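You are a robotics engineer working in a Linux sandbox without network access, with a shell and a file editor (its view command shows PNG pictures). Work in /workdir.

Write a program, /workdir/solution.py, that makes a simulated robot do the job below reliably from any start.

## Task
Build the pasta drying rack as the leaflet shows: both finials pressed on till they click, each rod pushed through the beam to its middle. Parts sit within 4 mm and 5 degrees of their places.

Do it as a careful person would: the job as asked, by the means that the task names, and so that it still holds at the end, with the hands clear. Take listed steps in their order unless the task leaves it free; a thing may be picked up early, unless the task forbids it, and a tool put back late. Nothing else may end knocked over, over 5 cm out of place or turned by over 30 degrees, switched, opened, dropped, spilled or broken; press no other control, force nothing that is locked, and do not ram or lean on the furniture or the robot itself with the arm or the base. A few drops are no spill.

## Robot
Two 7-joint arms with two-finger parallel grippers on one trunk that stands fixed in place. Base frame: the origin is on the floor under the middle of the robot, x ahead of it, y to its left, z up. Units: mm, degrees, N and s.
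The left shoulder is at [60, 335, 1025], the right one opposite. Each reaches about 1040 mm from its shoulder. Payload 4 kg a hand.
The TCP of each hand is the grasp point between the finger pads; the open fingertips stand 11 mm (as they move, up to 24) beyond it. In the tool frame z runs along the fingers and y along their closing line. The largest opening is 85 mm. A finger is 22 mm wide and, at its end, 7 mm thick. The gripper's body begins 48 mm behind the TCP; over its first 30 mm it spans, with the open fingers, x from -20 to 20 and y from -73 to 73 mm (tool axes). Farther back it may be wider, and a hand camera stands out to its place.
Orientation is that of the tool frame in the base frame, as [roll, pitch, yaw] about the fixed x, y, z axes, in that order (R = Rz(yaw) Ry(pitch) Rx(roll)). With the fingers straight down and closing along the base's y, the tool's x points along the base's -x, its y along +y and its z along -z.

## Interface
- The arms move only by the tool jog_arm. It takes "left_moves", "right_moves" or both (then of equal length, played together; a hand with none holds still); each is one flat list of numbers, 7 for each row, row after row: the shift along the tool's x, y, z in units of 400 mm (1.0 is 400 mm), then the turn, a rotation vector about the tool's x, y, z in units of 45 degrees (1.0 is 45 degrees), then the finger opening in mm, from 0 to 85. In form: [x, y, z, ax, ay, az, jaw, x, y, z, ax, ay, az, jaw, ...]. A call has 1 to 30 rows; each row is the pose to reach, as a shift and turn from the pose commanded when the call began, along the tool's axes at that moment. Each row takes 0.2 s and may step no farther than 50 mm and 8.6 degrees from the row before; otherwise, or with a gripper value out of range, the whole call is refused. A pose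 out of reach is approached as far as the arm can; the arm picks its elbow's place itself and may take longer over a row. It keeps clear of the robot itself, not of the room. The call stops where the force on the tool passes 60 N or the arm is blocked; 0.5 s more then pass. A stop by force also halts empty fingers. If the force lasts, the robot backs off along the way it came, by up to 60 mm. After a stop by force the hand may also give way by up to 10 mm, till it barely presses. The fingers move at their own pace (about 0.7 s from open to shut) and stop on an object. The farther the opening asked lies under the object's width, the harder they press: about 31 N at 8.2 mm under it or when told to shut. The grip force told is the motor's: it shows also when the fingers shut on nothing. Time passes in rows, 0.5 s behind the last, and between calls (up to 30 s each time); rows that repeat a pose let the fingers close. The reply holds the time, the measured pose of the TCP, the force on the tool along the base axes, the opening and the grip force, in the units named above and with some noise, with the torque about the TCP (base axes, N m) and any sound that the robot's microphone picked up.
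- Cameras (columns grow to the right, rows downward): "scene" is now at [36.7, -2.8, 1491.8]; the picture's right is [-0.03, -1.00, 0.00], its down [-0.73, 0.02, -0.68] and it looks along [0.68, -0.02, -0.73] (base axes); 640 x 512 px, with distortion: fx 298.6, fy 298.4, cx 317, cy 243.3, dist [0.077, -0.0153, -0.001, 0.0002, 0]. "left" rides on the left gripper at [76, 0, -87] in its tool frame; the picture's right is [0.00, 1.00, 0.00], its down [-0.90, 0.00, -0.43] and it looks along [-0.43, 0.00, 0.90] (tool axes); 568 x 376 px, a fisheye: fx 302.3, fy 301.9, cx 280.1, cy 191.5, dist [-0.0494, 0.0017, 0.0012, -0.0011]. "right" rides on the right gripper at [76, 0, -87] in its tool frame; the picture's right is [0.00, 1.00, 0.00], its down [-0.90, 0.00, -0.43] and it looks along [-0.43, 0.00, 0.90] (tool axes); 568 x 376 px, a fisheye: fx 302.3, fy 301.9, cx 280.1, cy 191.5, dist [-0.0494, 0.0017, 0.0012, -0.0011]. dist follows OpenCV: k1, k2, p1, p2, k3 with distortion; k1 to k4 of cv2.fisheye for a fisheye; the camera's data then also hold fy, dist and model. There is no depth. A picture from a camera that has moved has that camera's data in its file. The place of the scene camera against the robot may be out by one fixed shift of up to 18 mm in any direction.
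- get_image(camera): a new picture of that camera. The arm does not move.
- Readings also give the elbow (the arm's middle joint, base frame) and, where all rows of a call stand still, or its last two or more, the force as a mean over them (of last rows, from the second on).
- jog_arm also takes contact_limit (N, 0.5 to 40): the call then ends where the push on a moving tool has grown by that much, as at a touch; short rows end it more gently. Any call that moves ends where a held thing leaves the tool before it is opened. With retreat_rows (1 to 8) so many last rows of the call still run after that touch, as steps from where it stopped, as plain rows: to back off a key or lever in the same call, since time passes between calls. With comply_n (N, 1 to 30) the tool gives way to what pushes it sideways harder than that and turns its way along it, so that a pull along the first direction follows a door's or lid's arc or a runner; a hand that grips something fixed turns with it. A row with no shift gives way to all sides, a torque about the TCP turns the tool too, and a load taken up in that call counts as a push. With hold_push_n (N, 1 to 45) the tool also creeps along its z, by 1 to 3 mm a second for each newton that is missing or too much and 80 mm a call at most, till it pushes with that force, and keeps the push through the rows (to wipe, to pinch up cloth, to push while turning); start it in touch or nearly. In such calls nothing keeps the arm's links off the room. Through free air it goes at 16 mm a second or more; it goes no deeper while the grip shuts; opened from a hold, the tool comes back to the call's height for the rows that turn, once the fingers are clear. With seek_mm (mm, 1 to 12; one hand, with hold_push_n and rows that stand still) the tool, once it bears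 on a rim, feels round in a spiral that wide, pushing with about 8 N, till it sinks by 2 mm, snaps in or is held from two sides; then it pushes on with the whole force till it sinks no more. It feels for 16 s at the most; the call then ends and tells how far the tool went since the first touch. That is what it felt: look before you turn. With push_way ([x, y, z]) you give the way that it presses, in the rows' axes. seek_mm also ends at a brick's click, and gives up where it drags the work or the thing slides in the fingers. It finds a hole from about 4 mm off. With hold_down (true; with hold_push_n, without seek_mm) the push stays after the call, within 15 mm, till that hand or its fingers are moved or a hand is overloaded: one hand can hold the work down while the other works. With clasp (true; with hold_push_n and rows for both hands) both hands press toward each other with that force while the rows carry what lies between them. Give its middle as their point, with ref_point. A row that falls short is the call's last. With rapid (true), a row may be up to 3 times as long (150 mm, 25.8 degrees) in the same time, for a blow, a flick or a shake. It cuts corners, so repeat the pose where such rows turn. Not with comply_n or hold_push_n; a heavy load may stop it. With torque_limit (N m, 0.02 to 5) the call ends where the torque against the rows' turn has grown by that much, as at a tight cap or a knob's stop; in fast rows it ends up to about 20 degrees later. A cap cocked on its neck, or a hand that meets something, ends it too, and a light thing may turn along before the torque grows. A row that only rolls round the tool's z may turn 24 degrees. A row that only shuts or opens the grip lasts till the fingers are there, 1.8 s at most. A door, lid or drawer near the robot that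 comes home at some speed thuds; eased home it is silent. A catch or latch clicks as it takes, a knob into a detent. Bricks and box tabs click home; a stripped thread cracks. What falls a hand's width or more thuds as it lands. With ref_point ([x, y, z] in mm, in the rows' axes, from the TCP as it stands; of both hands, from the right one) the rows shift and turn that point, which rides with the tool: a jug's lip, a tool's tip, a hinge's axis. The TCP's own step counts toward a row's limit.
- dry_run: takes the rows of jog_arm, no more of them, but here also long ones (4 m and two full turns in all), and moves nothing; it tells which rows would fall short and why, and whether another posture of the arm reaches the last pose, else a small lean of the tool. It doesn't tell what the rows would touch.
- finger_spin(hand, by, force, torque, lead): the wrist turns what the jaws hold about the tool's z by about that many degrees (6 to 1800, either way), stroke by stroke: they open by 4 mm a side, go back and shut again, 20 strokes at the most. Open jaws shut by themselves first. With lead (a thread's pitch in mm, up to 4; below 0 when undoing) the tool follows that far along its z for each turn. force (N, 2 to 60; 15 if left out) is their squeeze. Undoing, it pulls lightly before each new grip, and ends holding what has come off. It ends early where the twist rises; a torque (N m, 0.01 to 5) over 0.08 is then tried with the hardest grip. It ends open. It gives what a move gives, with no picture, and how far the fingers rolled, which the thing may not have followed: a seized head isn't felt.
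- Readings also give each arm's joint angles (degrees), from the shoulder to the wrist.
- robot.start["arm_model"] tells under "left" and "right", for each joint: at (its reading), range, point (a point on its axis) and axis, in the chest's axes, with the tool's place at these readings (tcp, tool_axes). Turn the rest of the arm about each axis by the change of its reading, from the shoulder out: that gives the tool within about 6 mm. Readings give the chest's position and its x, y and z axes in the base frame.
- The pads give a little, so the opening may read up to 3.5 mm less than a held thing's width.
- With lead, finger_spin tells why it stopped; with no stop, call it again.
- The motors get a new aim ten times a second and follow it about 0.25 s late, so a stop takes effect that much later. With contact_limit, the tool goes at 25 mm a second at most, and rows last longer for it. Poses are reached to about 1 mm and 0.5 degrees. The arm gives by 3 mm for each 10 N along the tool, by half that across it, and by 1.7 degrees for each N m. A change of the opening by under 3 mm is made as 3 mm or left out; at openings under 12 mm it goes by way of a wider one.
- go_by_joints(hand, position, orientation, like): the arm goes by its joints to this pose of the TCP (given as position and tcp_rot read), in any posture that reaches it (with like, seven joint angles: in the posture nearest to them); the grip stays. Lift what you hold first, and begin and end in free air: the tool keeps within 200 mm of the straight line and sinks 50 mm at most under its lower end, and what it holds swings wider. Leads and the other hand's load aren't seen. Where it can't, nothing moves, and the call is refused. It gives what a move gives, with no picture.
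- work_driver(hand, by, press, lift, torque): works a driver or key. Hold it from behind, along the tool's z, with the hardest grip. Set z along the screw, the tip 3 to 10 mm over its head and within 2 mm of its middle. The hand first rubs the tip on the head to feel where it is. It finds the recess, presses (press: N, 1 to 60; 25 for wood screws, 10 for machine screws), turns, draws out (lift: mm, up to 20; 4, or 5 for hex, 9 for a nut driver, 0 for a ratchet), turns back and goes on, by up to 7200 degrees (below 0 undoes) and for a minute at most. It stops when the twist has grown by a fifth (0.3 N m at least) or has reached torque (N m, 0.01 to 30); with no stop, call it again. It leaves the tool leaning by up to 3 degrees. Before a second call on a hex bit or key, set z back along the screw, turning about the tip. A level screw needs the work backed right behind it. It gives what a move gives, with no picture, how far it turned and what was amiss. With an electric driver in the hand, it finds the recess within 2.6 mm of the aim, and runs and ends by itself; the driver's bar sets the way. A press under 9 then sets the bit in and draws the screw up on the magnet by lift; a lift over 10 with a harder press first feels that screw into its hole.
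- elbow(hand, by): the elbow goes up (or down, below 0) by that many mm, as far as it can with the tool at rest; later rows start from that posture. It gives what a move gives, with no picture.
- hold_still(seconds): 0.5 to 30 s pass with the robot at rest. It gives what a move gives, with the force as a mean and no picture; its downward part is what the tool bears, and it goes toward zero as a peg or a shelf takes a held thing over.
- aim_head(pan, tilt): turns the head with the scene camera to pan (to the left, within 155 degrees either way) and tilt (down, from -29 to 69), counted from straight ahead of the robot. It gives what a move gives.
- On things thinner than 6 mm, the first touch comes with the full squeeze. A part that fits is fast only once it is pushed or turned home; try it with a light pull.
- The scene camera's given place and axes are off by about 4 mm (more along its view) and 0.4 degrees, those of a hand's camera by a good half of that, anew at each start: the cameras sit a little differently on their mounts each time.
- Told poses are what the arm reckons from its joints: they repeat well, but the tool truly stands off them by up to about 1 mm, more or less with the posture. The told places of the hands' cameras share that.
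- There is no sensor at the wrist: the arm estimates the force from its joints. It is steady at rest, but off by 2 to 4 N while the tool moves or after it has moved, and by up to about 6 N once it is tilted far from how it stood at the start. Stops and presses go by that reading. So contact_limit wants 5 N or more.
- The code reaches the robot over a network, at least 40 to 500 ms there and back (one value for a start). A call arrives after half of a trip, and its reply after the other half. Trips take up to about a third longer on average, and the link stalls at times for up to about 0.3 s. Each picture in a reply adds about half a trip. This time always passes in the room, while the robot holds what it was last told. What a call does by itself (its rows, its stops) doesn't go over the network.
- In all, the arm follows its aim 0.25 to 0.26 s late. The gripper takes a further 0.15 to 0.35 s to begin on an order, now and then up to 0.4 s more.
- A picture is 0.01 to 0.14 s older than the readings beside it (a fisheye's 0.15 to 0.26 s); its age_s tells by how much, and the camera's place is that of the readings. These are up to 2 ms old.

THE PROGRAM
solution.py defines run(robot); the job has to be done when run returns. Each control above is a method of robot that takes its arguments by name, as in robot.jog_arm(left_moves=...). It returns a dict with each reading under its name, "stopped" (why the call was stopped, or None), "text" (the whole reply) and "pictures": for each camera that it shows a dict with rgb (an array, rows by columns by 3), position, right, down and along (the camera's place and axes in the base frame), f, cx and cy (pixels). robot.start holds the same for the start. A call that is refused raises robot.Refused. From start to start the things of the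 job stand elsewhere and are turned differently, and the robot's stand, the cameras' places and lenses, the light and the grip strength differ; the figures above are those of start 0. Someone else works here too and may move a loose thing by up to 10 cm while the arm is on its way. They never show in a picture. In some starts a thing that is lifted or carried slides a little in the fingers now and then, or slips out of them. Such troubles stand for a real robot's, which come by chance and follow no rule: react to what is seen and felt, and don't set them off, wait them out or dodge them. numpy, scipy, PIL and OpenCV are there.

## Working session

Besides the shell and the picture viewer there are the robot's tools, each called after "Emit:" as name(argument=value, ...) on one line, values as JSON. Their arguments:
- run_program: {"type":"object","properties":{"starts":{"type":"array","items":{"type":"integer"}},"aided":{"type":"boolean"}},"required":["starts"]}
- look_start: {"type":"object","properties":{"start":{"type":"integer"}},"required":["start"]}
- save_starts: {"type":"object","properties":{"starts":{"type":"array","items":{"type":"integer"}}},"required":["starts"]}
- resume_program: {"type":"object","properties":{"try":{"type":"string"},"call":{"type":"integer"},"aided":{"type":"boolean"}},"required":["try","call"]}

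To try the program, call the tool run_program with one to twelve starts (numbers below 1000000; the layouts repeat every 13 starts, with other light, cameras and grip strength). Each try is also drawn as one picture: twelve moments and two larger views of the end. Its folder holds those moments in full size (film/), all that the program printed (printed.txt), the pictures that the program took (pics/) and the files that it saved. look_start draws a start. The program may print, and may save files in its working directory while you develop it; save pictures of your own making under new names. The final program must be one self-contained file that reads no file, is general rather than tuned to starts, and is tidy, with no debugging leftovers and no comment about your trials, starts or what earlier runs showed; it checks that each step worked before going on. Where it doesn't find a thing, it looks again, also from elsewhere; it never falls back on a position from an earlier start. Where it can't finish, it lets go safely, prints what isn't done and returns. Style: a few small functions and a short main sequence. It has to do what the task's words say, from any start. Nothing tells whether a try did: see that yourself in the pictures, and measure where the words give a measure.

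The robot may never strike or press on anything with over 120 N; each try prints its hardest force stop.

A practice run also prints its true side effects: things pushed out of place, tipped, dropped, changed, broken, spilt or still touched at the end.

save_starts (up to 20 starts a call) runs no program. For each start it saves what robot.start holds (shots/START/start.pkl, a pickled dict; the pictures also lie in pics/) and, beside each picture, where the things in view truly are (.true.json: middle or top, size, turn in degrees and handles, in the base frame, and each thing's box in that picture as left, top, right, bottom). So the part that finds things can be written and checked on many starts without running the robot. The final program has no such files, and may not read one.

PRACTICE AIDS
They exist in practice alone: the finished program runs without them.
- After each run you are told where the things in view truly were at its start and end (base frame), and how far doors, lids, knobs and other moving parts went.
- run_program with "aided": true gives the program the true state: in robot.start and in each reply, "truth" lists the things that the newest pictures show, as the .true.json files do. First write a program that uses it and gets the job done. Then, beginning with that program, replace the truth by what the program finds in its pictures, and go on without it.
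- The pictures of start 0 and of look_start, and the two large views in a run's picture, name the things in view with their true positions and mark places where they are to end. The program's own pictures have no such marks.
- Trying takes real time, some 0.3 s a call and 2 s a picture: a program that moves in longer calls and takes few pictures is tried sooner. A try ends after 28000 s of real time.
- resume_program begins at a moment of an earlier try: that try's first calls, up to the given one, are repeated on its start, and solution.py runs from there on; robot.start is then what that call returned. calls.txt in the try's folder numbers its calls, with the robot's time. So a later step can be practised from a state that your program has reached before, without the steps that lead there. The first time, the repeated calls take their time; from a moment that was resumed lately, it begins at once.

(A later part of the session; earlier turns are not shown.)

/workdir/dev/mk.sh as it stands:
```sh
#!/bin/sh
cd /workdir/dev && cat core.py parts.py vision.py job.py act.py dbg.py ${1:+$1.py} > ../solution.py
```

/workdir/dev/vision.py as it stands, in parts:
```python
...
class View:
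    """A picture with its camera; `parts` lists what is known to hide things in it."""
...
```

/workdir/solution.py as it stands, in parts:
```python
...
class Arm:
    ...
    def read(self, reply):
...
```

```bash
cd /workdir/dev; cat act.py dbg.py
```

```text
# ---------------------------------------------------------------- checking by sight

def sight(view, part, slack, pivot=None, least=0.6):
    T, share = view.fit(part, slack, pivot)
    if share < least:
        raise Trouble(f"the {part.kind.name} is not where it should be")
    return T


def sight_rack(cell, view):
    """Take the rack's pose from a picture: by the beam once that is on, else by the base."""
    part = next((part for part in cell.built if part.kind is BEAM), cell.built[0])
    level = frame((*part.pose[:2, 3], TABLE_Z + BASE.lying[2, 3] + part.seat[2, 3]), Z, part.pose[:3, 0])
    cell.place_rack(level @ inv(part.seat))
    cell.place_rack(sight(view, part, (5, 4, 1.5, 0.3, 0.3, 1.5), least=0.5) @ inv(part.seat))


def sight_held(view, arm, eye):
    """Take from a picture how the part sits in the fingers; it may have slid between them."""
    steady, slid = ((1, 0.4, 1, 0.3, 0.5, 0.3), (7, 0.5, 7, 0.5, 8, 0.5)) if eye is arm else ((3, 3, 3, 1, 1, 1), (8, 3, 8, 1, 5, 1))
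    fits = view.fit(arm.part, steady, arm.pose), view.fit(arm.part, slid, arm.pose)
    T, share = fits[int(fits[1][1] > fits[0][1] + 0.1)]
    if share < 0.55:
        raise Trouble(f"the {arm.part.kind.name} is not as it was in the hand")
    arm.held, arm.part.pose = inv(arm.pose) @ T, T


def hanging(rod):
    """The seat of a rod that hangs free in its hole: the end that sticks out farther sinks by the hole's play."""
    x, y = rod.seat[0, 3], HOLES[np.abs(HOLES - rod.seat[1, 3]).argmin()]
    droop = np.degrees(0.92 / np.clip(112.5 - abs(x), 12, 28)) * np.sign(x) * (abs(x) > 14)
    return pose((0, y, 178.5), droop * Y) @ pose(x * X)


def sight_seated(cell, view, part):
    """How a part sits in the rack, by a picture in which the rack was just sighted."""
    if part.kind is not ROD:
        return inv(cell.rack) @ sight(view, part, (3, 3, 3, 1, 1, 1), least=0.5)
    for slack in (6, 2):
        part.seat = hanging(part)
        part.pose = cell.rack @ part.seat
        part.pose = sight(view, part, (slack, 0.5, 0.3, 0.1, 0.2, 1.5), part.pose @ pose(-part.seat[0, 3] * X), 0.5)
        part.seat = inv(cell.rack) @ part.pose
    return part.seat


# ---------------------------------------------------------------- taking, handing over and putting down

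def grip_part(cell, plan, slack, pivot=None):
    """Come over a part, make sure of its place, and shut the fingers on it."""
    arm, part = plan.arm, plan.part
    cell.travel(arm, plan.q)
    poses = plan.poses
    arm.exits = [poses[0]]
    for _ in range(3):
        arm.go(poses[1], jaw=cell.opening(poses[2], part.kind, part)[0])
        part.pose, before = sight(cell.look(arm), part, slack, pivot, 0.7), poses[2]
        poses = taking(part.pose, part.kind, plan.grip)
        if apart(before, poses[2])[0] < 6:
            break
    arm.go(poses[1])
    arm.exits = [poses[3]]
    arm.go(poses[2], step=6, contact_limit=10)
    arm.grasp(part, poses[2])


def fetch(cell, kind, seat):
    plan = plan_taking(cell, [part for part in cell.loose if part.kind is kind], partial(seating_cost, cell, kind, seat))
    if not plan:
        raise Trouble(f"no {kind.name} is within reach")
    plan.part.pose = plan.at
    grip_part(cell, plan, LYING)
    plan.part.origin = plan.part.pose
    cell.loose.remove(plan.part)
    plan.arm.back_out()
    return plan.arm


def hand_over(cell, giver):
    """Pass the beam to the other hand, which can then carry it out ahead of itself."""
    taker, beam, offer = giver.other, giver.part, plan_offer(cell, giver, giver.held)[1]
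    if not offer:
        raise Trouble("the beam cannot change hands")
    cell.travel(giver, offer.q)
    giver.stand = giver.q
    plan = cell.reach(taker, [beam.pose @ cross_grip(giver) @ pose(-back * Z) for back in (120, 0)])[1]
    if plan.q is None:
        raise Trouble("the beam cannot change hands")
    cell.travel(taker, plan.q)
    taker.exits = [plan.poses[0]]
    for back in (120, 60):
        taker.go(beam.pose @ cross_grip(giver) @ pose(-back * Z), jaw=60)
        sight_held(cell.look(taker), giver, taker)
    home = beam.pose @ cross_grip(giver)
    taker.go(home, step=10, contact_limit=10)
    taker.grasp(beam, home)
    taker.exits, giver.stand = [], giver.home
    giver.release(50)
    giver.go(giver.pose @ pose(-90 * Z))
    return taker


def put_down(cell, arm):
    """Lay the held part back where it was taken from, if need be on its side."""
    part = arm.part
    homes = [part.origin @ pose(turn=turn * Y) @ inv(arm.held) for turn in ((0, 90, -90) if part.kind is BEAM else (0,))]
    plan = cheapest([(0, arm, [pose(90 * Z) @ T, T]) for T in homes if T[2, 2] < -0.3], cell.reach)[1]
    if not plan:
        raise Trouble(f"there is no place to put the {part.kind.name} down")
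    cell.travel(arm, plan.q)
    arm.move(pose(20 * Z) @ plan.poses[1])
    arm.move(plan.poses[1], step=4, contact_limit=8)
    arm.release(cell.opening(arm.pose, part.kind)[0])
    cell.loose.append(part)
    arm.move(plan.poses[0])


# ---------------------------------------------------------------- seating

PROBES = ((0, 0), (2, 0), (-2, 0), (4, 0), (-4, 0), (0, 2), (0, -2))


def aim(cell, arm, seat, short):
    """The tool pose that has the held part so far short of a seat."""
    return cell.rack @ seat @ pose(-short * arm.part.kind.way) @ inv(arm.held)


def way_left(cell, arm, seat):
    return -(inv(cell.rack @ seat) @ arm.part.pose)[:3, 3] @ arm.part.kind.way


def line_up(cell, arm, eye, seat):
    """Bring the held part squarely before its seat, seeing both in one picture."""
    gap = arm.part.kind.gap
    for _ in range(3):
        arm.go(aim(cell, arm, seat, gap), step=15)
        view = cell.look(eye)
        sight_rack(cell, view)
        sight_held(view, arm, eye)
        shift, turn = apart(aim(cell, arm, seat, gap), arm.pose)
        if shift < 2.5 and turn < 1.5:
            break
    arm.go(aim(cell, arm, seat, gap))


def press(arm, home, rim, click):
    """Press down toward a tool pose till it is reached, or else till it clicks; false if held up higher than rim."""
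    free, pressed, clicks = arm.force[2], 0, arm.heard.count("snap")
    arm.move(pose(-2 * Z) @ home, step=4, contact_limit=10)
    left = arm.pose[2, 3] - home[2, 3]
    while left < rim and arm.force[2] - free < 46 and pressed < 70 and (arm.heard.count("snap") == clicks if click else left > 2):
        arm.move(pose((left - 4) * Z) @ home, step=4, rest=2)
        pressed += 4 - left + (left := arm.pose[2, 3] - home[2, 3])
    if pressed:
        arm.move(pose(pressed * Z) @ arm.pose, step=8)
    return left < rim


def start_rod(cell, arm, seat):
    """Put the held rod's tip into its hole; false if it pushes the beam along instead."""
    rack = cell.rack
    arm.move(aim(cell, arm, seat, 104), step=4, contact_limit=6)
    sight_rack(cell, cell.look(arm))
    left = way_left(cell, arm, seat)
    cell.place_rack(rack)
    return left < 108.5 and arm.move(aim(cell, arm, seat, ROD_STARTED), step=4, contact_limit=6)


def push_rod(cell, arm, seat):
    """Slide the held rod on to its middle.  It goes a little nose down: the beam leans that way under the drag,
    and would lock on a level rod."""
    for _ in range(3):
        left = way_left(cell, arm, seat)
        tilted = pose(seat[:3, 3] + 0.6 * Z, 2 * np.sign(left) * Y) @ pose(-seat[:3, 3]) @ seat
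        arm.move(aim(cell, arm, tilted, left))
        free = arm.move(aim(cell, arm, tilted, 0), step=4, contact_limit=6)
        arm.move(aim(cell, arm, seat, way_left(cell, arm, seat)))
        if free:
            sight_rack(cell, cell.look(arm))
        if not free or abs(way_left(cell, arm, seat)) < 1.5:
            break


def leave(cell, arm, seat=None):
    """Let go of a part that is in the rack, and draw back."""
    part = arm.part
    part.seat, arm.exits = inv(cell.rack) @ part.pose if seat is None else seat, [arm.pose @ pose(-110 * Z)]
    arm.release(cell.opening(arm.pose, part.kind)[0])
    cell.built.append(part)
    cell.place_rack(cell.rack)
    arm.back_out()


def insert(cell, arm, seat):
    """Carry the held part to its seat and put it in; gives the part, and the arm whose camera has it in view."""
    part, kind, eye = arm.part, arm.part.kind, arm
    plan = plan_seating(cell, arm, kind, arm.held, seat)[1]
    if not plan and kind is BEAM:
        return insert(cell, hand_over(cell, arm), seat)
    if not plan:
        raise Trouble(f"the {kind.name} cannot be seated with this grip")
    cell.travel(arm, plan.q)
    arm.go(plan.poses[0])
    if kind is BEAM:
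        arm.stand = arm.q
        eye = cell.face(cell.rack @ pose(170 * Z), [arm.other], -45 * np.sign(arm.other.points[1, 1]), 30) or arm
        arm.stand = arm.home
    view = cell.look(eye)
    sight_rack(cell, view)
    sight_held(view, arm, eye)
    arm.exits, side = plan.poses[:1], inv(arm.held)[:3, 1]
    for along, across in PROBES:
        probe, clicks = plan.seat @ pose(along * np.cross(side, kind.way) + across * side), arm.heard.count("snap")
        line_up(cell, arm, eye, probe)
        arm.exits.append(arm.pose)
        if start_rod(cell, arm, probe) if kind is ROD else press(arm, aim(cell, arm, probe, 0), kind.gap - 14, kind is FINIAL):
            break
        arm.move(arm.exits.pop(), step=10)
    else:
        raise Trouble(f"the {kind.name} does not go in")
    part.clicked = arm.heard.count("snap") > clicks
    if kind is ROD and not short_of_home(kind, arm.held):
        push_rod(cell, arm, probe)
    leave(cell, arm, None if kind is ROD else plan.seat)
    return part, eye


def centre_rod(cell, eye, rod, seat):
    """Take a rod that is in the beam by its near end and slide it to its middle; gives the arm that did."""
    def price(arm, grip):
        poses = taking(rod.pose, ROD, grip)
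        home = cell.rack @ seat @ inv(rod.pose) @ poses[2]
        cost, plan = cell.reach(arm, poses[:3] + [home, home @ pose(-110 * Z)])
        plan.part, plan.grip = rod, grip
        return cost, plan

    plan = cheapest([(abs(lean - 40) + 100 * (arm is not eye), arm, (-75, lean))
                     for arm in cell.arms for lean in (40, 25, 10, -5)], price)[1]
    if not plan:
        raise Trouble("the rod's end is out of reach")
    arm = plan.arm
    if arm is not eye:
        sight_rack(cell, cell.look(cell.face(cell.rack @ seat, [arm], lean=15) or eye))
    grip_part(cell, plan, (2, 0.5, 0.3, 0.1, 0.1, 1), rod.pose @ pose(-rod.seat[0, 3] * X))
    cell.built.remove(rod)
    try:
        push_rod(cell, arm, seat)
    finally:
        if arm.part:
            leave(cell, arm)
    return arm


def press_finial(cell, finial):
    """Press on a finial with the shut fingers till it clicks, or bears as much as that can take."""
    tips = [cell.rack @ pose(finial.seat[:3, 3] + 14 * Z, yaw * Z) @ frame((0, 0, 0), -Z, X) @ pose(turn=lean * Y) @ pose(-24 * Z)
            for lean in (0, 15, 30) for yaw in (0, 45, -45)]
    plan = cheapest([(3 * number, arm, [pose(up * Z) @ T for up in (90, 15, 0)])
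                     for arm in cell.arms for number, T in enumerate(tips)], cell.reach)[1]
    if not plan:
        raise Trouble("the finial is out of reach")
    arm, rack = plan.arm, cell.rack
    cell.travel(arm, plan.q)
    arm.go(plan.poses[0], jaw=85)
    sight_rack(cell, cell.look(arm))
    arm.exits = plan.poses[:1]
    arm.go(cell.rack @ inv(rack) @ plan.poses[1], jaw=0, rest=4)
    finial.clicked = press(arm, cell.rack @ inv(rack) @ plan.poses[2], 12, True)
    arm.back_out()
    arm.release(85)
    return arm


def part_at(cell, kind, seat):
    return next((part for part in cell.built if part.kind is kind and abs(part.seat[1, 3] - seat[1, 3]) < 12), None)


def build_in(cell, kind, seat):
    """One step of the leaflet, taken up from wherever it stands, and checked."""
    part = part_at(cell, kind, seat)
    if not part:
        part, eye = insert(cell, next((arm for arm in cell.arms if arm.part), None) or fetch(cell, kind, seat), seat)
    else:
        eye = cell.face(cell.rack @ pose(seat[:3, 3]), cell.arms, lean=15)
    for _ in range(4):
        view = cell.look(eye)
        sight_rack(cell, view)
        off = np.linalg.norm(sight_seated(cell, view, part)[:3, 3] - seat[:3, 3])
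        if kind is FINIAL and not part.clicked:
            eye = press_finial(cell, part)
        elif kind is ROD and off > 2:
            eye = centre_rod(cell, eye, part, seat)
        elif off < 3.5:
            return
    raise Trouble(f"the {kind.name} does not sit right")


def faults(cell):
    """Look the finished rack over; gives the steps whose parts have worked loose or shifted meanwhile."""
    view = cell.look(cell.face(cell.rack @ pose(178 * Z), cell.arms, lean=15))
    sight_rack(cell, view)
    popped = any("pop" in arm.heard for arm in cell.arms)
    for arm in cell.arms:
        arm.heard = ""
    for part in cell.built:
        part.clicked = not popped
    return [(kind, seat) for kind, seat in STEPS if kind is FINIAL and popped
            or kind is ROD and abs(sight_seated(cell, view, part_at(cell, kind, seat))[0, 3]) > 2.5]


def recover(cell, put_back):
    """After a trouble: back out, and look over the table anew."""
    for arm in cell.arms:
        arm.stand = arm.home
        arm.back_out()
    for arm in cell.arms:
        if arm.part and put_back:
            put_down(cell, arm)
    cell.survey()


def run(robot):
    robot = Counted(robot)
    cell = Cell(robot)
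    cell.survey()
    work(cell, robot, 0)


def work(cell, robot, first):
    todo, fails = list(STEPS[first:]), 0
    while todo:
        kind, seat = todo[0]
        number = [s is seat for _, s in STEPS].index(True)
        try:
            log("STEP", number, kind.name, robot.n)
            build_in(cell, kind, seat)
            todo, fails = todo[1:] or faults(cell), 0
        except Trouble as trouble:
            print(number, trouble)
            log("TROUBLE", trouble)
            fails += 1
            if fails == 3:
                print("not done from step", number)
                break
            recover(cell, fails > 1)
    cell.travel(cell.arms[0], cell.arms[0].home)


import pickle
_LOG=open('log.txt','w')
def log(*a): print(*a,file=_LOG,flush=True)
def LOG(a, tag, extra=''):
    r = a.reply; h = a.side
    more = {k: v for k, v in r.items() if k not in ('stopped', 'text', 't', 'truth', 'pictures') and not k.startswith(('left_', 'right_', 'chest', 'head', 'left joints', 'right joints', 'stopped'))}
    log(f"  {r['t']:6.1f} {h[0]} {tag} {r[h+'_position']} F{r[h+'_force']} w{r[h+'_width']}/{r[h+'_finger_force']} q{np.round(a.q).astype(int).tolist()} {extra} {(r['stopped'] or '')[:220]} {more or ''}")
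def _wrap(cls, name, after):
    old = getattr(cls, name)
    def new(self, *a, **k):
        try: out = old(self, *a, **k)
        except Exception as e:
            log('  EXC', name, type(e).__name__, str(e)[:150]); raise
        after(self, out, a, k); return out
    setattr(cls, name, new)
def r1(v,n=1): return np.round(v,n).tolist()
def six(T): return np.concatenate([T[:3,3],turn_of(T)])
_wrap(Arm, 'swing', lambda s, o, a, k: LOG(s, 'gbj', 'dq %d'%np.abs(a[0]-s.q).max()))
_wrap(Arm, 'move', lambda s, o, a, k: LOG(s, 'move', ('e%s'%r1(six(inv(a[0])@s.pose)) if a and a[0] is not None else '')+(' cl' if 'contact_limit' in k else '')))
NV=[0]
_init=View.__init__
def _vinit(self,picture,*a,**k):
    _init(self,picture,*a,**k); self.picture=picture; self.number=NV[0]; NV[0]+=1
View.__init__=_vinit
_fit=View.fit
def _vfit(self,part,slack,pivot=None):
    self.weakest=0
    T,share=_fit(self,part,slack,pivot)
    P=pose(part.pose[:3,3]) if pivot is None else pivot
    name=getattr(part.kind,'name','pads')
    log(f"     fit v{self.number} {name} share {share:.2f} weak {self.weakest:.2f} d{r1(six(inv(P)@T@inv(part.pose)@P))} at {r1(T[:3,3])}")
    if not hasattr(self,'fits'): self.fits=[]
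    self.fits.append(dict(name=name,before=part.pose,after=T,slack=slack,pivot=pivot,share=share,weak=self.weakest,parts=[(getattr(p.kind,'name',None) or float(p.kind.solids[0].corners[:,1].min()*2),p.pose) for p in self.parts if p is not part]))
    save(self)
    return T,share
View.fit=_vfit
def save(v):
    pickle.dump(dict(picture=v.picture,pose=v.pose,fits=getattr(v,'fits',[]),truth=getattr(v,'truth',None),parts=[(getattr(p.kind,'name',None) or float(p.kind.solids[0].corners[:,1].min()*2),p.pose) for p in v.parts]),open('v%03d.pkl'%v.number,'wb'))
_wrap(Cell,'look',lambda s,o,a,k:(log('     look v%d'%o.number),save(o)))

class Counted:
    def __init__(s,r): s.r=r; s.n=0; s.start=r.start; s.Refused=r.Refused; s.truth=None
    def __getattr__(s,name):
        def call(**k):
            s.n+=1; out=getattr(s.r,name)(**k)
            if name=='get_image' and 'truth' in out:
                log('      T',' | '.join(f"{t['name'].split()[-1][:3]} {[int(v) for v in t['centre']]} {int(t['yaw'])} {t['tilt']} {[int(v) for v in t['foot_top_z']]}" for t in out['truth'] if WANT(t)))
            if name in('hold_still','get_image') and 'heard' in out: log('   HEARD',out['heard'])
            return out
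        return call
WANT=lambda t:t['centre'][2]>775 and t['name'].split()[-1] in('beam','rod','finial')
def resumed(robot,s,step):
    now=dict(robot.start); robot.start.update(pickle.load(open(f'/workdir/shots/{s}/start.pkl','rb')))
    c=Cell(robot)
    for a in c.arms: a.read(robot.hold_still(seconds=0.5))
    far=pose((3000,0,0))
    c.built=[Part(BASE,far,np.eye(4))]+[Part(k,far,seat) for k,seat in STEPS[:step]]
    c.place_rack(c.table@pose((315,590,753.5)))
    c.survey()
    return c
```

```bash
cd /workdir; sh dev/mk.sh; python -c "import ast;ast.parse(open('solution.py').read())"
```

```text
(no output)
```

Emit:
run_program(starts=[1,4,7,12], aided=true)

```text
start 1: the program crashed; ended at 12 s after 8 calls; force stops 0; side effects: none; picture: runs/023_start1/film.png
truly, at the start (base frame, mm): pasta rack base middle [806.0, -45.0, 753.0], turned 75.0 degrees; rack upright middle [596.0, 33.0, 754.0], turned -100.0 degrees; rack upright middle [609.0, -210.0, 754.0], turned -82.0 degrees; rack beam middle [670.0, -117.0, 755.0], turned -91.0 degrees; drying rod middle [654.0, 348.0, 756.0], turned -64.0 degrees; drying rod middle [673.0, 310.0, 756.0], turned -64.0 degrees; drying rod middle [691.0, 273.0, 756.0], turned -64.0 degrees; drying rod middle [710.0, 235.0, 756.0], turned -64.0 degrees; drying rod middle [762.0, -378.0, 756.0], turned -106.0 degrees; drying rod middle [750.0, -418.0, 756.0], turned -106.0 degrees; drying rod middle [738.0, -458.0, 756.0], turned -106.0 degrees; drying rod middle [727.0, -499.0, 756.0], turned -106.0 degrees; rack finial middle [524.0, 151.0, 754.0], turned -162.0 degrees; rack finial middle [608.0, -352.0, 754.0], turned -152.0 degrees; rod rest middle [682.0, 291.0, 746.0], turned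 -64.0 degrees
truly, at the end (base frame, mm): pasta rack base middle [806.0, -45.0, 753.0], turned 75.0 degrees; rack upright middle [596.0, 33.0, 754.0], turned -100.0 degrees; rack upright middle [609.0, -210.0, 754.0], turned -82.0 degrees; rack beam middle [670.0, -117.0, 755.0], turned -91.0 degrees; drying rod middle [654.0, 348.0, 756.0], turned -64.0 degrees; drying rod middle [673.0, 310.0, 756.0], turned -64.0 degrees; drying rod middle [691.0, 273.0, 756.0], turned -64.0 degrees; drying rod middle [710.0, 235.0, 756.0], turned -64.0 degrees; drying rod middle [762.0, -378.0, 756.0], turned -106.0 degrees; drying rod middle [750.0, -418.0, 756.0], turned -106.0 degrees; drying rod middle [738.0, -458.0, 756.0], turned -106.0 degrees; drying rod middle [727.0, -499.0, 756.0], turned -106.0 degrees; rack finial middle [524.0, 151.0, 754.0], turned -162.0 degrees; rack finial middle [608.0, -352.0, 754.0], turned -152.0 degrees; rod rest middle [682.0, 291.0, 746.0], turned -64.0 degrees
Traceback (most recent call last):
  File "solution.py", line 1064, in run
    cell.survey()
    ~~~~~~~~~~~^^
  File "solution.py", line 646, in survey
    views += [self.look(arm)] if arm else []
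              ~~~~~~~~~^^^^^
  File "solution.py", line 1098, in new
    try: out = old(self, *a, **k)
               ~~~^^^^^^^^^^^^^^^
  File "solution.py", line 619, in look
    arm.read(self.robot.get_image(camera=arm.side))
    ~~~~~~~~^^^^^^^^^^^^^^^^^^^^^^^^^^^^^^^^^^^^^^^
  File "solution.py", line 101, in read
    at, rot, self.force, self.width, self.q = (
    ^^^^^^^^^^^^^^^^^^^^^^^^^^^^^^^^^^^^^^^
  File "solution.py", line 102, in <genexpr>
    np.array(reply[f"{self.side}_{key}"], float) for key in ("position", "tcp_rot", "force", "width", "joint angles"))
             ~~~~~^^^^^^^^^^^^^^^^^^^^^^
KeyError: 'left_position'

start 4: the program crashed; ended at 13 s after 8 calls; force stops 0; side effects: none; picture: runs/023_start4/film.png
truly, at the start (base frame, mm): pasta rack base middle [795.0, -35.0, 753.0], turned -107.0 degrees; rack upright middle [574.0, 82.0, 754.0], turned -83.0 degrees; rack upright middle [563.0, -213.0, 754.0], turned -87.0 degrees; rack beam middle [652.0, -14.0, 755.0], turned -88.0 degrees; drying rod middle [765.0, 381.0, 756.0], turned -91.0 degrees; drying rod middle [765.0, 339.0, 756.0], turned -91.0 degrees; drying rod middle [764.0, 297.0, 756.0], turned -91.0 degrees; drying rod middle [764.0, 255.0, 756.0], turned -91.0 degrees; drying rod middle [752.0, -290.0, 756.0], turned -80.0 degrees; drying rod middle [760.0, -332.0, 756.0], turned -80.0 degrees; drying rod middle [767.0, -373.0, 756.0], turned -80.0 degrees; drying rod middle [775.0, -414.0, 756.0], turned -80.0 degrees; rack finial middle [511.0, 55.0, 754.0], turned 124.0 degrees; rack finial middle [496.0, -280.0, 754.0], turned 65.0 degrees
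truly, at the end (base frame, mm): pasta rack base middle [795.0, -35.0, 753.0], turned -107.0 degrees; rack upright middle [574.0, 82.0, 754.0], turned -83.0 degrees; rack upright middle [563.0, -213.0, 754.0], turned -87.0 degrees; rack beam middle [652.0, -14.0, 755.0], turned -88.0 degrees; drying rod middle [765.0, 381.0, 756.0], turned -91.0 degrees; drying rod middle [765.0, 339.0, 756.0], turned -91.0 degrees; drying rod middle [764.0, 297.0, 756.0], turned -91.0 degrees; drying rod middle [764.0, 255.0, 756.0], turned -91.0 degrees; drying rod middle [752.0, -290.0, 756.0], turned -80.0 degrees; drying rod middle [760.0, -332.0, 756.0], turned -80.0 degrees; drying rod middle [767.0, -373.0, 756.0], turned -80.0 degrees; drying rod middle [775.0, -414.0, 756.0], turned -80.0 degrees; rack finial middle [511.0, 55.0, 754.0], turned 124.0 degrees; rack finial middle [496.0, -280.0, 754.0], turned 65.0 degrees; rod rest middle [765.0, 318.0, 746.0], turned -91.0 degrees
Traceback (most recent call last):
  File "solution.py", line 1064, in run
    cell.survey()
    ~~~~~~~~~~~^^
  File "solution.py", line 646, in survey
    views += [self.look(arm)] if arm else []
              ~~~~~~~~~^^^^^
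  File "solution.py", line 1098, in new
    try: out = old(self, *a, **k)
               ~~~^^^^^^^^^^^^^^^
  File "solution.py", line 619, in look
    arm.read(self.robot.get_image(camera=arm.side))
    ~~~~~~~~^^^^^^^^^^^^^^^^^^^^^^^^^^^^^^^^^^^^^^^
  File "solution.py", line 101, in read
    at, rot, self.force, self.width, self.q = (
    ^^^^^^^^^^^^^^^^^^^^^^^^^^^^^^^^^^^^^^^
  File "solution.py", line 102, in <genexpr>
    np.array(reply[f"{self.side}_{key}"], float) for key in ("position", "tcp_rot", "force", "width", "joint angles"))
             ~~~~~^^^^^^^^^^^^^^^^^^^^^^
KeyError: 'left_position'

start 7: the program crashed; ended at 15 s after 9 calls; force stops 0; side effects: none; picture: runs/023_start7/film.png
truly, at the start (base frame, mm): pasta rack base middle [831.0, -152.0, 753.0], turned -82.0 degrees; rack upright middle [584.0, 1.0, 754.0], turned -89.0 degrees; rack upright middle [591.0, -260.0, 754.0], turned -85.0 degrees; rack beam middle [661.0, -188.0, 755.0], turned -93.0 degrees; drying rod middle [664.0, 299.0, 756.0], turned -70.0 degrees; drying rod middle [679.0, 259.0, 756.0], turned -70.0 degrees; drying rod middle [693.0, 220.0, 756.0], turned -70.0 degrees; drying rod middle [707.0, 180.0, 756.0], turned -70.0 degrees; drying rod middle [689.0, -441.0, 756.0], turned -112.0 degrees; drying rod middle [674.0, -480.0, 756.0], turned -112.0 degrees; drying rod middle [658.0, -519.0, 756.0], turned -112.0 degrees; drying rod middle [643.0, -558.0, 756.0], turned -112.0 degrees; rack finial middle [529.0, 14.0, 754.0], turned -53.0 degrees; rack finial middle [525.0, -195.0, 754.0], turned -7.0 degrees; rod rest middle [686.0, 239.0, 746.0], turned -70.0 degrees; rod rest middle [666.0, -500.0, 746.0], turned -112.0 degrees
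truly, at the end (base frame, mm): pasta rack base middle [831.0, -152.0, 753.0], turned -82.0 degrees; rack upright middle [584.0, 1.0, 754.0], turned -89.0 degrees; rack upright middle [591.0, -260.0, 754.0], turned -85.0 degrees; rack beam middle [661.0, -188.0, 755.0], turned -93.0 degrees; drying rod middle [664.0, 299.0, 756.0], turned -70.0 degrees; drying rod middle [679.0, 259.0, 756.0], turned -70.0 degrees; drying rod middle [693.0, 220.0, 756.0], turned -70.0 degrees; drying rod middle [707.0, 180.0, 756.0], turned -70.0 degrees; drying rod middle [689.0, -441.0, 756.0], turned -112.0 degrees; drying rod middle [674.0, -480.0, 756.0], turned -112.0 degrees; drying rod middle [658.0, -519.0, 756.0], turned -112.0 degrees; drying rod middle [643.0, -558.0, 756.0], turned -112.0 degrees; rack finial middle [529.0, 14.0, 754.0], turned -53.0 degrees; rack finial middle [525.0, -195.0, 754.0], turned -7.0 degrees; rod rest middle [686.0, 239.0, 746.0], turned -70.0 degrees
Traceback (most recent call last):
  File "solution.py", line 1064, in run
    cell.survey()
    ~~~~~~~~~~~^^
  File "solution.py", line 646, in survey
    views += [self.look(arm)] if arm else []
              ~~~~~~~~~^^^^^
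  File "solution.py", line 1098, in new
    try: out = old(self, *a, **k)
               ~~~^^^^^^^^^^^^^^^
  File "solution.py", line 619, in look
    arm.read(self.robot.get_image(camera=arm.side))
    ~~~~~~~~^^^^^^^^^^^^^^^^^^^^^^^^^^^^^^^^^^^^^^^
  File "solution.py", line 101, in read
    at, rot, self.force, self.width, self.q = (
    ^^^^^^^^^^^^^^^^^^^^^^^^^^^^^^^^^^^^^^^
  File "solution.py", line 102, in <genexpr>
    np.array(reply[f"{self.side}_{key}"], float) for key in ("position", "tcp_rot", "force", "width", "joint angles"))
             ~~~~~^^^^^^^^^^^^^^^^^^^^^^
KeyError: 'left_position'

start 12: the program crashed; ended at 16 s after 9 calls; force stops 0; side effects: none; picture: runs/023_start12/film.png
truly, at the start (base frame, mm): pasta rack base middle [453.0, 621.0, 753.0], turned -38.0 degrees; rack upright middle [260.0, 557.0, 754.0], turned -50.0 degrees; rack upright middle [430.0, 384.0, 754.0], turned -46.0 degrees; rack beam middle [440.0, 462.0, 755.0], turned -44.0 degrees; drying rod middle [122.0, 844.0, 756.0], turned -53.0 degrees; drying rod middle [148.0, 811.0, 756.0], turned -53.0 degrees; drying rod middle [173.0, 777.0, 756.0], turned -53.0 degrees; drying rod middle [199.0, 744.0, 756.0], turned -53.0 degrees; drying rod middle [693.0, 403.0, 756.0], turned -12.0 degrees; drying rod middle [734.0, 394.0, 756.0], turned -12.0 degrees; drying rod middle [775.0, 385.0, 756.0], turned -12.0 degrees; drying rod middle [816.0, 377.0, 756.0], turned -12.0 degrees; rack finial middle [281.0, 451.0, 754.0], turned 37.0 degrees; rack finial middle [491.0, 237.0, 754.0], turned -143.0 degrees; rod rest middle [160.0, 794.0, 746.0], turned -53.0 degrees
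truly, at the end (base frame, mm): pasta rack base middle [453.0, 621.0, 753.0], turned -38.0 degrees; rack upright middle [260.0, 557.0, 754.0], turned -50.0 degrees; rack upright middle [430.0, 384.0, 754.0], turned -46.0 degrees; rack beam middle [440.0, 462.0, 755.0], turned -44.0 degrees; drying rod middle [122.0, 844.0, 756.0], turned -53.0 degrees; drying rod middle [148.0, 811.0, 756.0], turned -53.0 degrees; drying rod middle [173.0, 777.0, 756.0], turned -53.0 degrees; drying rod middle [199.0, 744.0, 756.0], turned -53.0 degrees; drying rod middle [693.0, 403.0, 756.0], turned -12.0 degrees; drying rod middle [734.0, 394.0, 756.0], turned -12.0 degrees; drying rod middle [775.0, 385.0, 756.0], turned -12.0 degrees; drying rod middle [816.0, 377.0, 756.0], turned -12.0 degrees; rack finial middle [281.0, 451.0, 754.0], turned 37.0 degrees; rack finial middle [491.0, 237.0, 754.0], turned -143.0 degrees; rod rest middle [160.0, 794.0, 746.0], turned -53.0 degrees
Traceback (most recent call last):
  File "solution.py", line 1064, in run
    cell.survey()
    ~~~~~~~~~~~^^
  File "solution.py", line 646, in survey
    views += [self.look(arm)] if arm else []
              ~~~~~~~~~^^^^^
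  File "solution.py", line 1098, in new
    try: out = old(self, *a, **k)
               ~~~^^^^^^^^^^^^^^^
  File "solution.py", line 619, in look
    arm.read(self.robot.get_image(camera=arm.side))
    ~~~~~~~~^^^^^^^^^^^^^^^^^^^^^^^^^^^^^^^^^^^^^^^
  File "solution.py", line 101, in read
    at, rot, self.force, self.width, self.q = (
    ^^^^^^^^^^^^^^^^^^^^^^^^^^^^^^^^^^^^^^^
  File "solution.py", line 102, in <genexpr>
    np.array(reply[f"{self.side}_{key}"], float) for key in ("position", "tcp_rot", "force", "width", "joint angles"))
             ~~~~~^^^^^^^^^^^^^^^^^^^^^^
KeyError: 'left_position'
```

```bash
ls /workdir/runs | tail -6
```

```text
021_start0
022_start0
023_start1
023_start12
023_start4
023_start7
```

```bash
cd /workdir; python - <<'E'
p='dev/job.py'; s=open(p).read()
s=s.replace('''        arm.read(self.robot.get_image(camera=arm.side))
        return View(arm.reply["pictures"][arm.side], arm.mount, hands + held + self.loose + self.built)
''','''        picture = self.robot.get_image(camera=arm.side)["pictures"][arm.side]
        return View(picture, arm.mount, hands + held + self.loose + self.built)
''')
open(p,'w').write(s)
E
sh dev/mk.sh
```

```text
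(no output)
```

Emit:
run_program(starts=[1,4,7,12], aided=true)

```text
start 1: the program ran to its end; ended at 505 s after 259 calls; force stops 0; side effects: pr finial1 is still touched; picture: runs/024_start1/film.png
truly, at the start (base frame, mm): pasta rack base middle [806.0, -45.0, 753.0], turned 75.0 degrees; rack upright middle [596.0, 33.0, 754.0], turned -100.0 degrees; rack upright middle [609.0, -210.0, 754.0], turned -82.0 degrees; rack beam middle [670.0, -117.0, 755.0], turned -91.0 degrees; drying rod middle [654.0, 348.0, 756.0], turned -64.0 degrees; drying rod middle [673.0, 310.0, 756.0], turned -64.0 degrees; drying rod middle [691.0, 273.0, 756.0], turned -64.0 degrees; drying rod middle [710.0, 235.0, 756.0], turned -64.0 degrees; drying rod middle [762.0, -378.0, 756.0], turned -106.0 degrees; drying rod middle [750.0, -418.0, 756.0], turned -106.0 degrees; drying rod middle [738.0, -458.0, 756.0], turned -106.0 degrees; drying rod middle [727.0, -499.0, 756.0], turned -106.0 degrees; rack finial middle [524.0, 151.0, 754.0], turned -162.0 degrees; rack finial middle [608.0, -352.0, 754.0], turned -152.0 degrees; rod rest middle [682.0, 291.0, 746.0], turned -64.0 degrees
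truly, at the end (base frame, mm): pasta rack base middle [806.0, -45.0, 753.0], turned 75.0 degrees; rack upright middle [843.0, 100.0, 853.0], turned 165.0 degrees; rack upright middle [768.0, -191.0, 854.0], turned -14.0 degrees; rack beam middle [805.0, -45.0, 932.0], turned 75.0 degrees; drying rod middle [654.0, 348.0, 756.0], turned -64.0 degrees; drying rod middle [673.0, 310.0, 756.0], turned -64.0 degrees; drying rod middle [691.0, 273.0, 756.0], turned -64.0 degrees; drying rod middle [710.0, 235.0, 756.0], turned -64.0 degrees; drying rod middle [762.0, -378.0, 756.0], turned -106.0 degrees; drying rod middle [750.0, -418.0, 756.0], turned -106.0 degrees; drying rod middle [738.0, -458.0, 756.0], turned -106.0 degrees; drying rod middle [727.0, -499.0, 756.0], turned -106.0 degrees; rack finial middle [843.0, 100.0, 961.0], turned 158.0 degrees; rack finial middle [329.0, -287.0, 1020.0], turned 20.0 degrees; rod rest middle [682.0, 291.0, 746.0], turned -64.0 degrees
4 the beam is not where it should be
4 the beam is not where it should be
4 the beam is not where it should be
not done from step 4

start 4: the program ran to its end; ended at 2033 s after 1205 calls; force stops 0; side effects: none; picture: runs/024_start4/film.png
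truly, at the start (base frame, mm): pasta rack base middle [795.0, -35.0, 753.0], turned -107.0 degrees; rack upright middle [574.0, 82.0, 754.0], turned -83.0 degrees; rack upright middle [563.0, -213.0, 754.0], turned -87.0 degrees; rack beam middle [652.0, -14.0, 755.0], turned -88.0 degrees; drying rod middle [765.0, 381.0, 756.0], turned -91.0 degrees; drying rod middle [765.0, 339.0, 756.0], turned -91.0 degrees; drying rod middle [764.0, 297.0, 756.0], turned -91.0 degrees; drying rod middle [764.0, 255.0, 756.0], turned -91.0 degrees; drying rod middle [752.0, -290.0, 756.0], turned -80.0 degrees; drying rod middle [760.0, -332.0, 756.0], turned -80.0 degrees; drying rod middle [767.0, -373.0, 756.0], turned -80.0 degrees; drying rod middle [775.0, -414.0, 756.0], turned -80.0 degrees; rack finial middle [511.0, 55.0, 754.0], turned 124.0 degrees; rack finial middle [496.0, -280.0, 754.0], turned 65.0 degrees
truly, at the end (base frame, mm): pasta rack base middle [794.0, -34.0, 753.0], turned -107.0 degrees; rack upright middle [837.0, 110.0, 853.0], turned 163.0 degrees; rack upright middle [751.0, -178.0, 853.0], turned -17.0 degrees; rack beam middle [794.0, -33.0, 932.0], turned -107.0 degrees; drying rod middle [826.0, 77.0, 932.0], turned -107.0 degrees; drying rod middle [816.0, 46.0, 932.0], turned -107.0 degrees; drying rod middle [808.0, 14.0, 932.0], turned -106.0 degrees; drying rod middle [798.0, -18.0, 932.0], turned -107.0 degrees; drying rod middle [790.0, -50.0, 932.0], turned -108.0 degrees; drying rod middle [780.0, -81.0, 932.0], turned -107.0 degrees; drying rod middle [770.0, -112.0, 932.0], turned -108.0 degrees; drying rod middle [761.0, -145.0, 932.0], turned -107.0 degrees; rack finial middle [837.0, 110.0, 961.0], turned 108.0 degrees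; rack finial middle [751.0, -178.0, 961.0], turned 150.0 degrees
1 the right hand has lost its part
1 the upright is not where it should be
12 the rod is not as it was in the hand
3 the finial is not where it should be
7 the rod is not where it should be

start 7: the program ran to its end; ended at 566 s after 228 calls; force stops 0; side effects: none; picture: runs/024_start7/film.png
truly, at the start (base frame, mm): pasta rack base middle [831.0, -152.0, 753.0], turned -82.0 degrees; rack upright middle [584.0, 1.0, 754.0], turned -89.0 degrees; rack upright middle [591.0, -260.0, 754.0], turned -85.0 degrees; rack beam middle [661.0, -188.0, 755.0], turned -93.0 degrees; drying rod middle [664.0, 299.0, 756.0], turned -70.0 degrees; drying rod middle [679.0, 259.0, 756.0], turned -70.0 degrees; drying rod middle [693.0, 220.0, 756.0], turned -70.0 degrees; drying rod middle [707.0, 180.0, 756.0], turned -70.0 degrees; drying rod middle [689.0, -441.0, 756.0], turned -112.0 degrees; drying rod middle [674.0, -480.0, 756.0], turned -112.0 degrees; drying rod middle [658.0, -519.0, 756.0], turned -112.0 degrees; drying rod middle [643.0, -558.0, 756.0], turned -112.0 degrees; rack finial middle [529.0, 14.0, 754.0], turned -53.0 degrees; rack finial middle [525.0, -195.0, 754.0], turned -7.0 degrees; rod rest middle [686.0, 239.0, 746.0], turned -70.0 degrees; rod rest middle [666.0, -500.0, 746.0], turned -112.0 degrees
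truly, at the end (base frame, mm): pasta rack base middle [831.0, -152.0, 753.0], turned -82.0 degrees; rack upright middle [811.0, -3.0, 854.0], turned -172.0 degrees; rack upright middle [851.0, -301.0, 854.0], turned 8.0 degrees; rack beam middle [831.0, -152.0, 932.0], turned 97.0 degrees; drying rod middle [664.0, 299.0, 756.0], turned -70.0 degrees; drying rod middle [679.0, 259.0, 756.0], turned -70.0 degrees; drying rod middle [693.0, 220.0, 756.0], turned -70.0 degrees; drying rod middle [707.0, 180.0, 756.0], turned -70.0 degrees; drying rod middle [689.0, -441.0, 756.0], turned -112.0 degrees; drying rod middle [674.0, -480.0, 756.0], turned -112.0 degrees; drying rod middle [658.0, -519.0, 756.0], turned -112.0 degrees; drying rod middle [643.0, -558.0, 756.0], turned -112.0 degrees; rack finial middle [811.0, -3.0, 961.0], turned -45.0 degrees; rack finial middle [586.0, -251.0, 754.0], turned -5.0 degrees; rod rest middle [686.0, 239.0, 746.0], turned -70.0 degrees; red tape gun middle [694.0, 564.0, 769.0], turned 10.0 degrees
4 the beam is not where it should be
4 the beam is not where it should be
4 the finial is not where it should be
not done from step 4

start 12: the program ran to its end; ended at 1063 s after 618 calls; force stops 0; side effects: none; picture: runs/024_start12/film.png
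truly, at the start (base frame, mm): pasta rack base middle [453.0, 621.0, 753.0], turned -38.0 degrees; rack upright middle [260.0, 557.0, 754.0], turned -50.0 degrees; rack upright middle [430.0, 384.0, 754.0], turned -46.0 degrees; rack beam middle [440.0, 462.0, 755.0], turned -44.0 degrees; drying rod middle [122.0, 844.0, 756.0], turned -53.0 degrees; drying rod middle [148.0, 811.0, 756.0], turned -53.0 degrees; drying rod middle [173.0, 777.0, 756.0], turned -53.0 degrees; drying rod middle [199.0, 744.0, 756.0], turned -53.0 degrees; drying rod middle [693.0, 403.0, 756.0], turned -12.0 degrees; drying rod middle [734.0, 394.0, 756.0], turned -12.0 degrees; drying rod middle [775.0, 385.0, 756.0], turned -12.0 degrees; drying rod middle [816.0, 377.0, 756.0], turned -12.0 degrees; rack finial middle [281.0, 451.0, 754.0], turned 37.0 degrees; rack finial middle [491.0, 237.0, 754.0], turned -143.0 degrees; rod rest middle [160.0, 794.0, 746.0], turned -53.0 degrees
truly, at the end (base frame, mm): pasta rack base middle [453.0, 621.0, 753.0], turned -38.0 degrees; rack upright middle [334.0, 713.0, 853.0], turned 142.0 degrees; rack upright middle [572.0, 529.0, 853.0], turned 52.0 degrees; rack beam middle [453.0, 622.0, 932.0], turned -38.0 degrees; drying rod middle [361.0, 691.0, 932.0], turned 142.0 degrees; drying rod middle [387.0, 671.0, 932.0], turned 142.0 degrees; drying rod middle [414.0, 652.0, 932.0], turned 142.0 degrees; drying rod middle [439.0, 631.0, 932.0], turned 141.0 degrees; drying rod middle [466.0, 611.0, 932.0], turned -39.0 degrees; drying rod middle [491.0, 591.0, 932.0], turned -38.0 degrees; drying rod middle [518.0, 571.0, 932.0], turned -38.0 degrees; drying rod middle [815.0, 377.0, 756.0], turned -12.0 degrees; rack finial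 middle [334.0, 713.0, 961.0], turned -95.0 degrees; rack finial middle [572.0, 529.0, 961.0], turned -137.0 degrees; rod rest middle [160.0, 794.0, 746.0], turned -53.0 degrees; red tape gun middle [-50.0, 1031.0, 769.0], turned 55.0 degrees
12 no rod is within reach
12 no rod is within reach
12 no rod is within reach
not done from step 12
```

```bash
ls /workdir/runs | tail -6
```

```text
023_start4
023_start7
024_start1
024_start12
024_start4
024_start7
```

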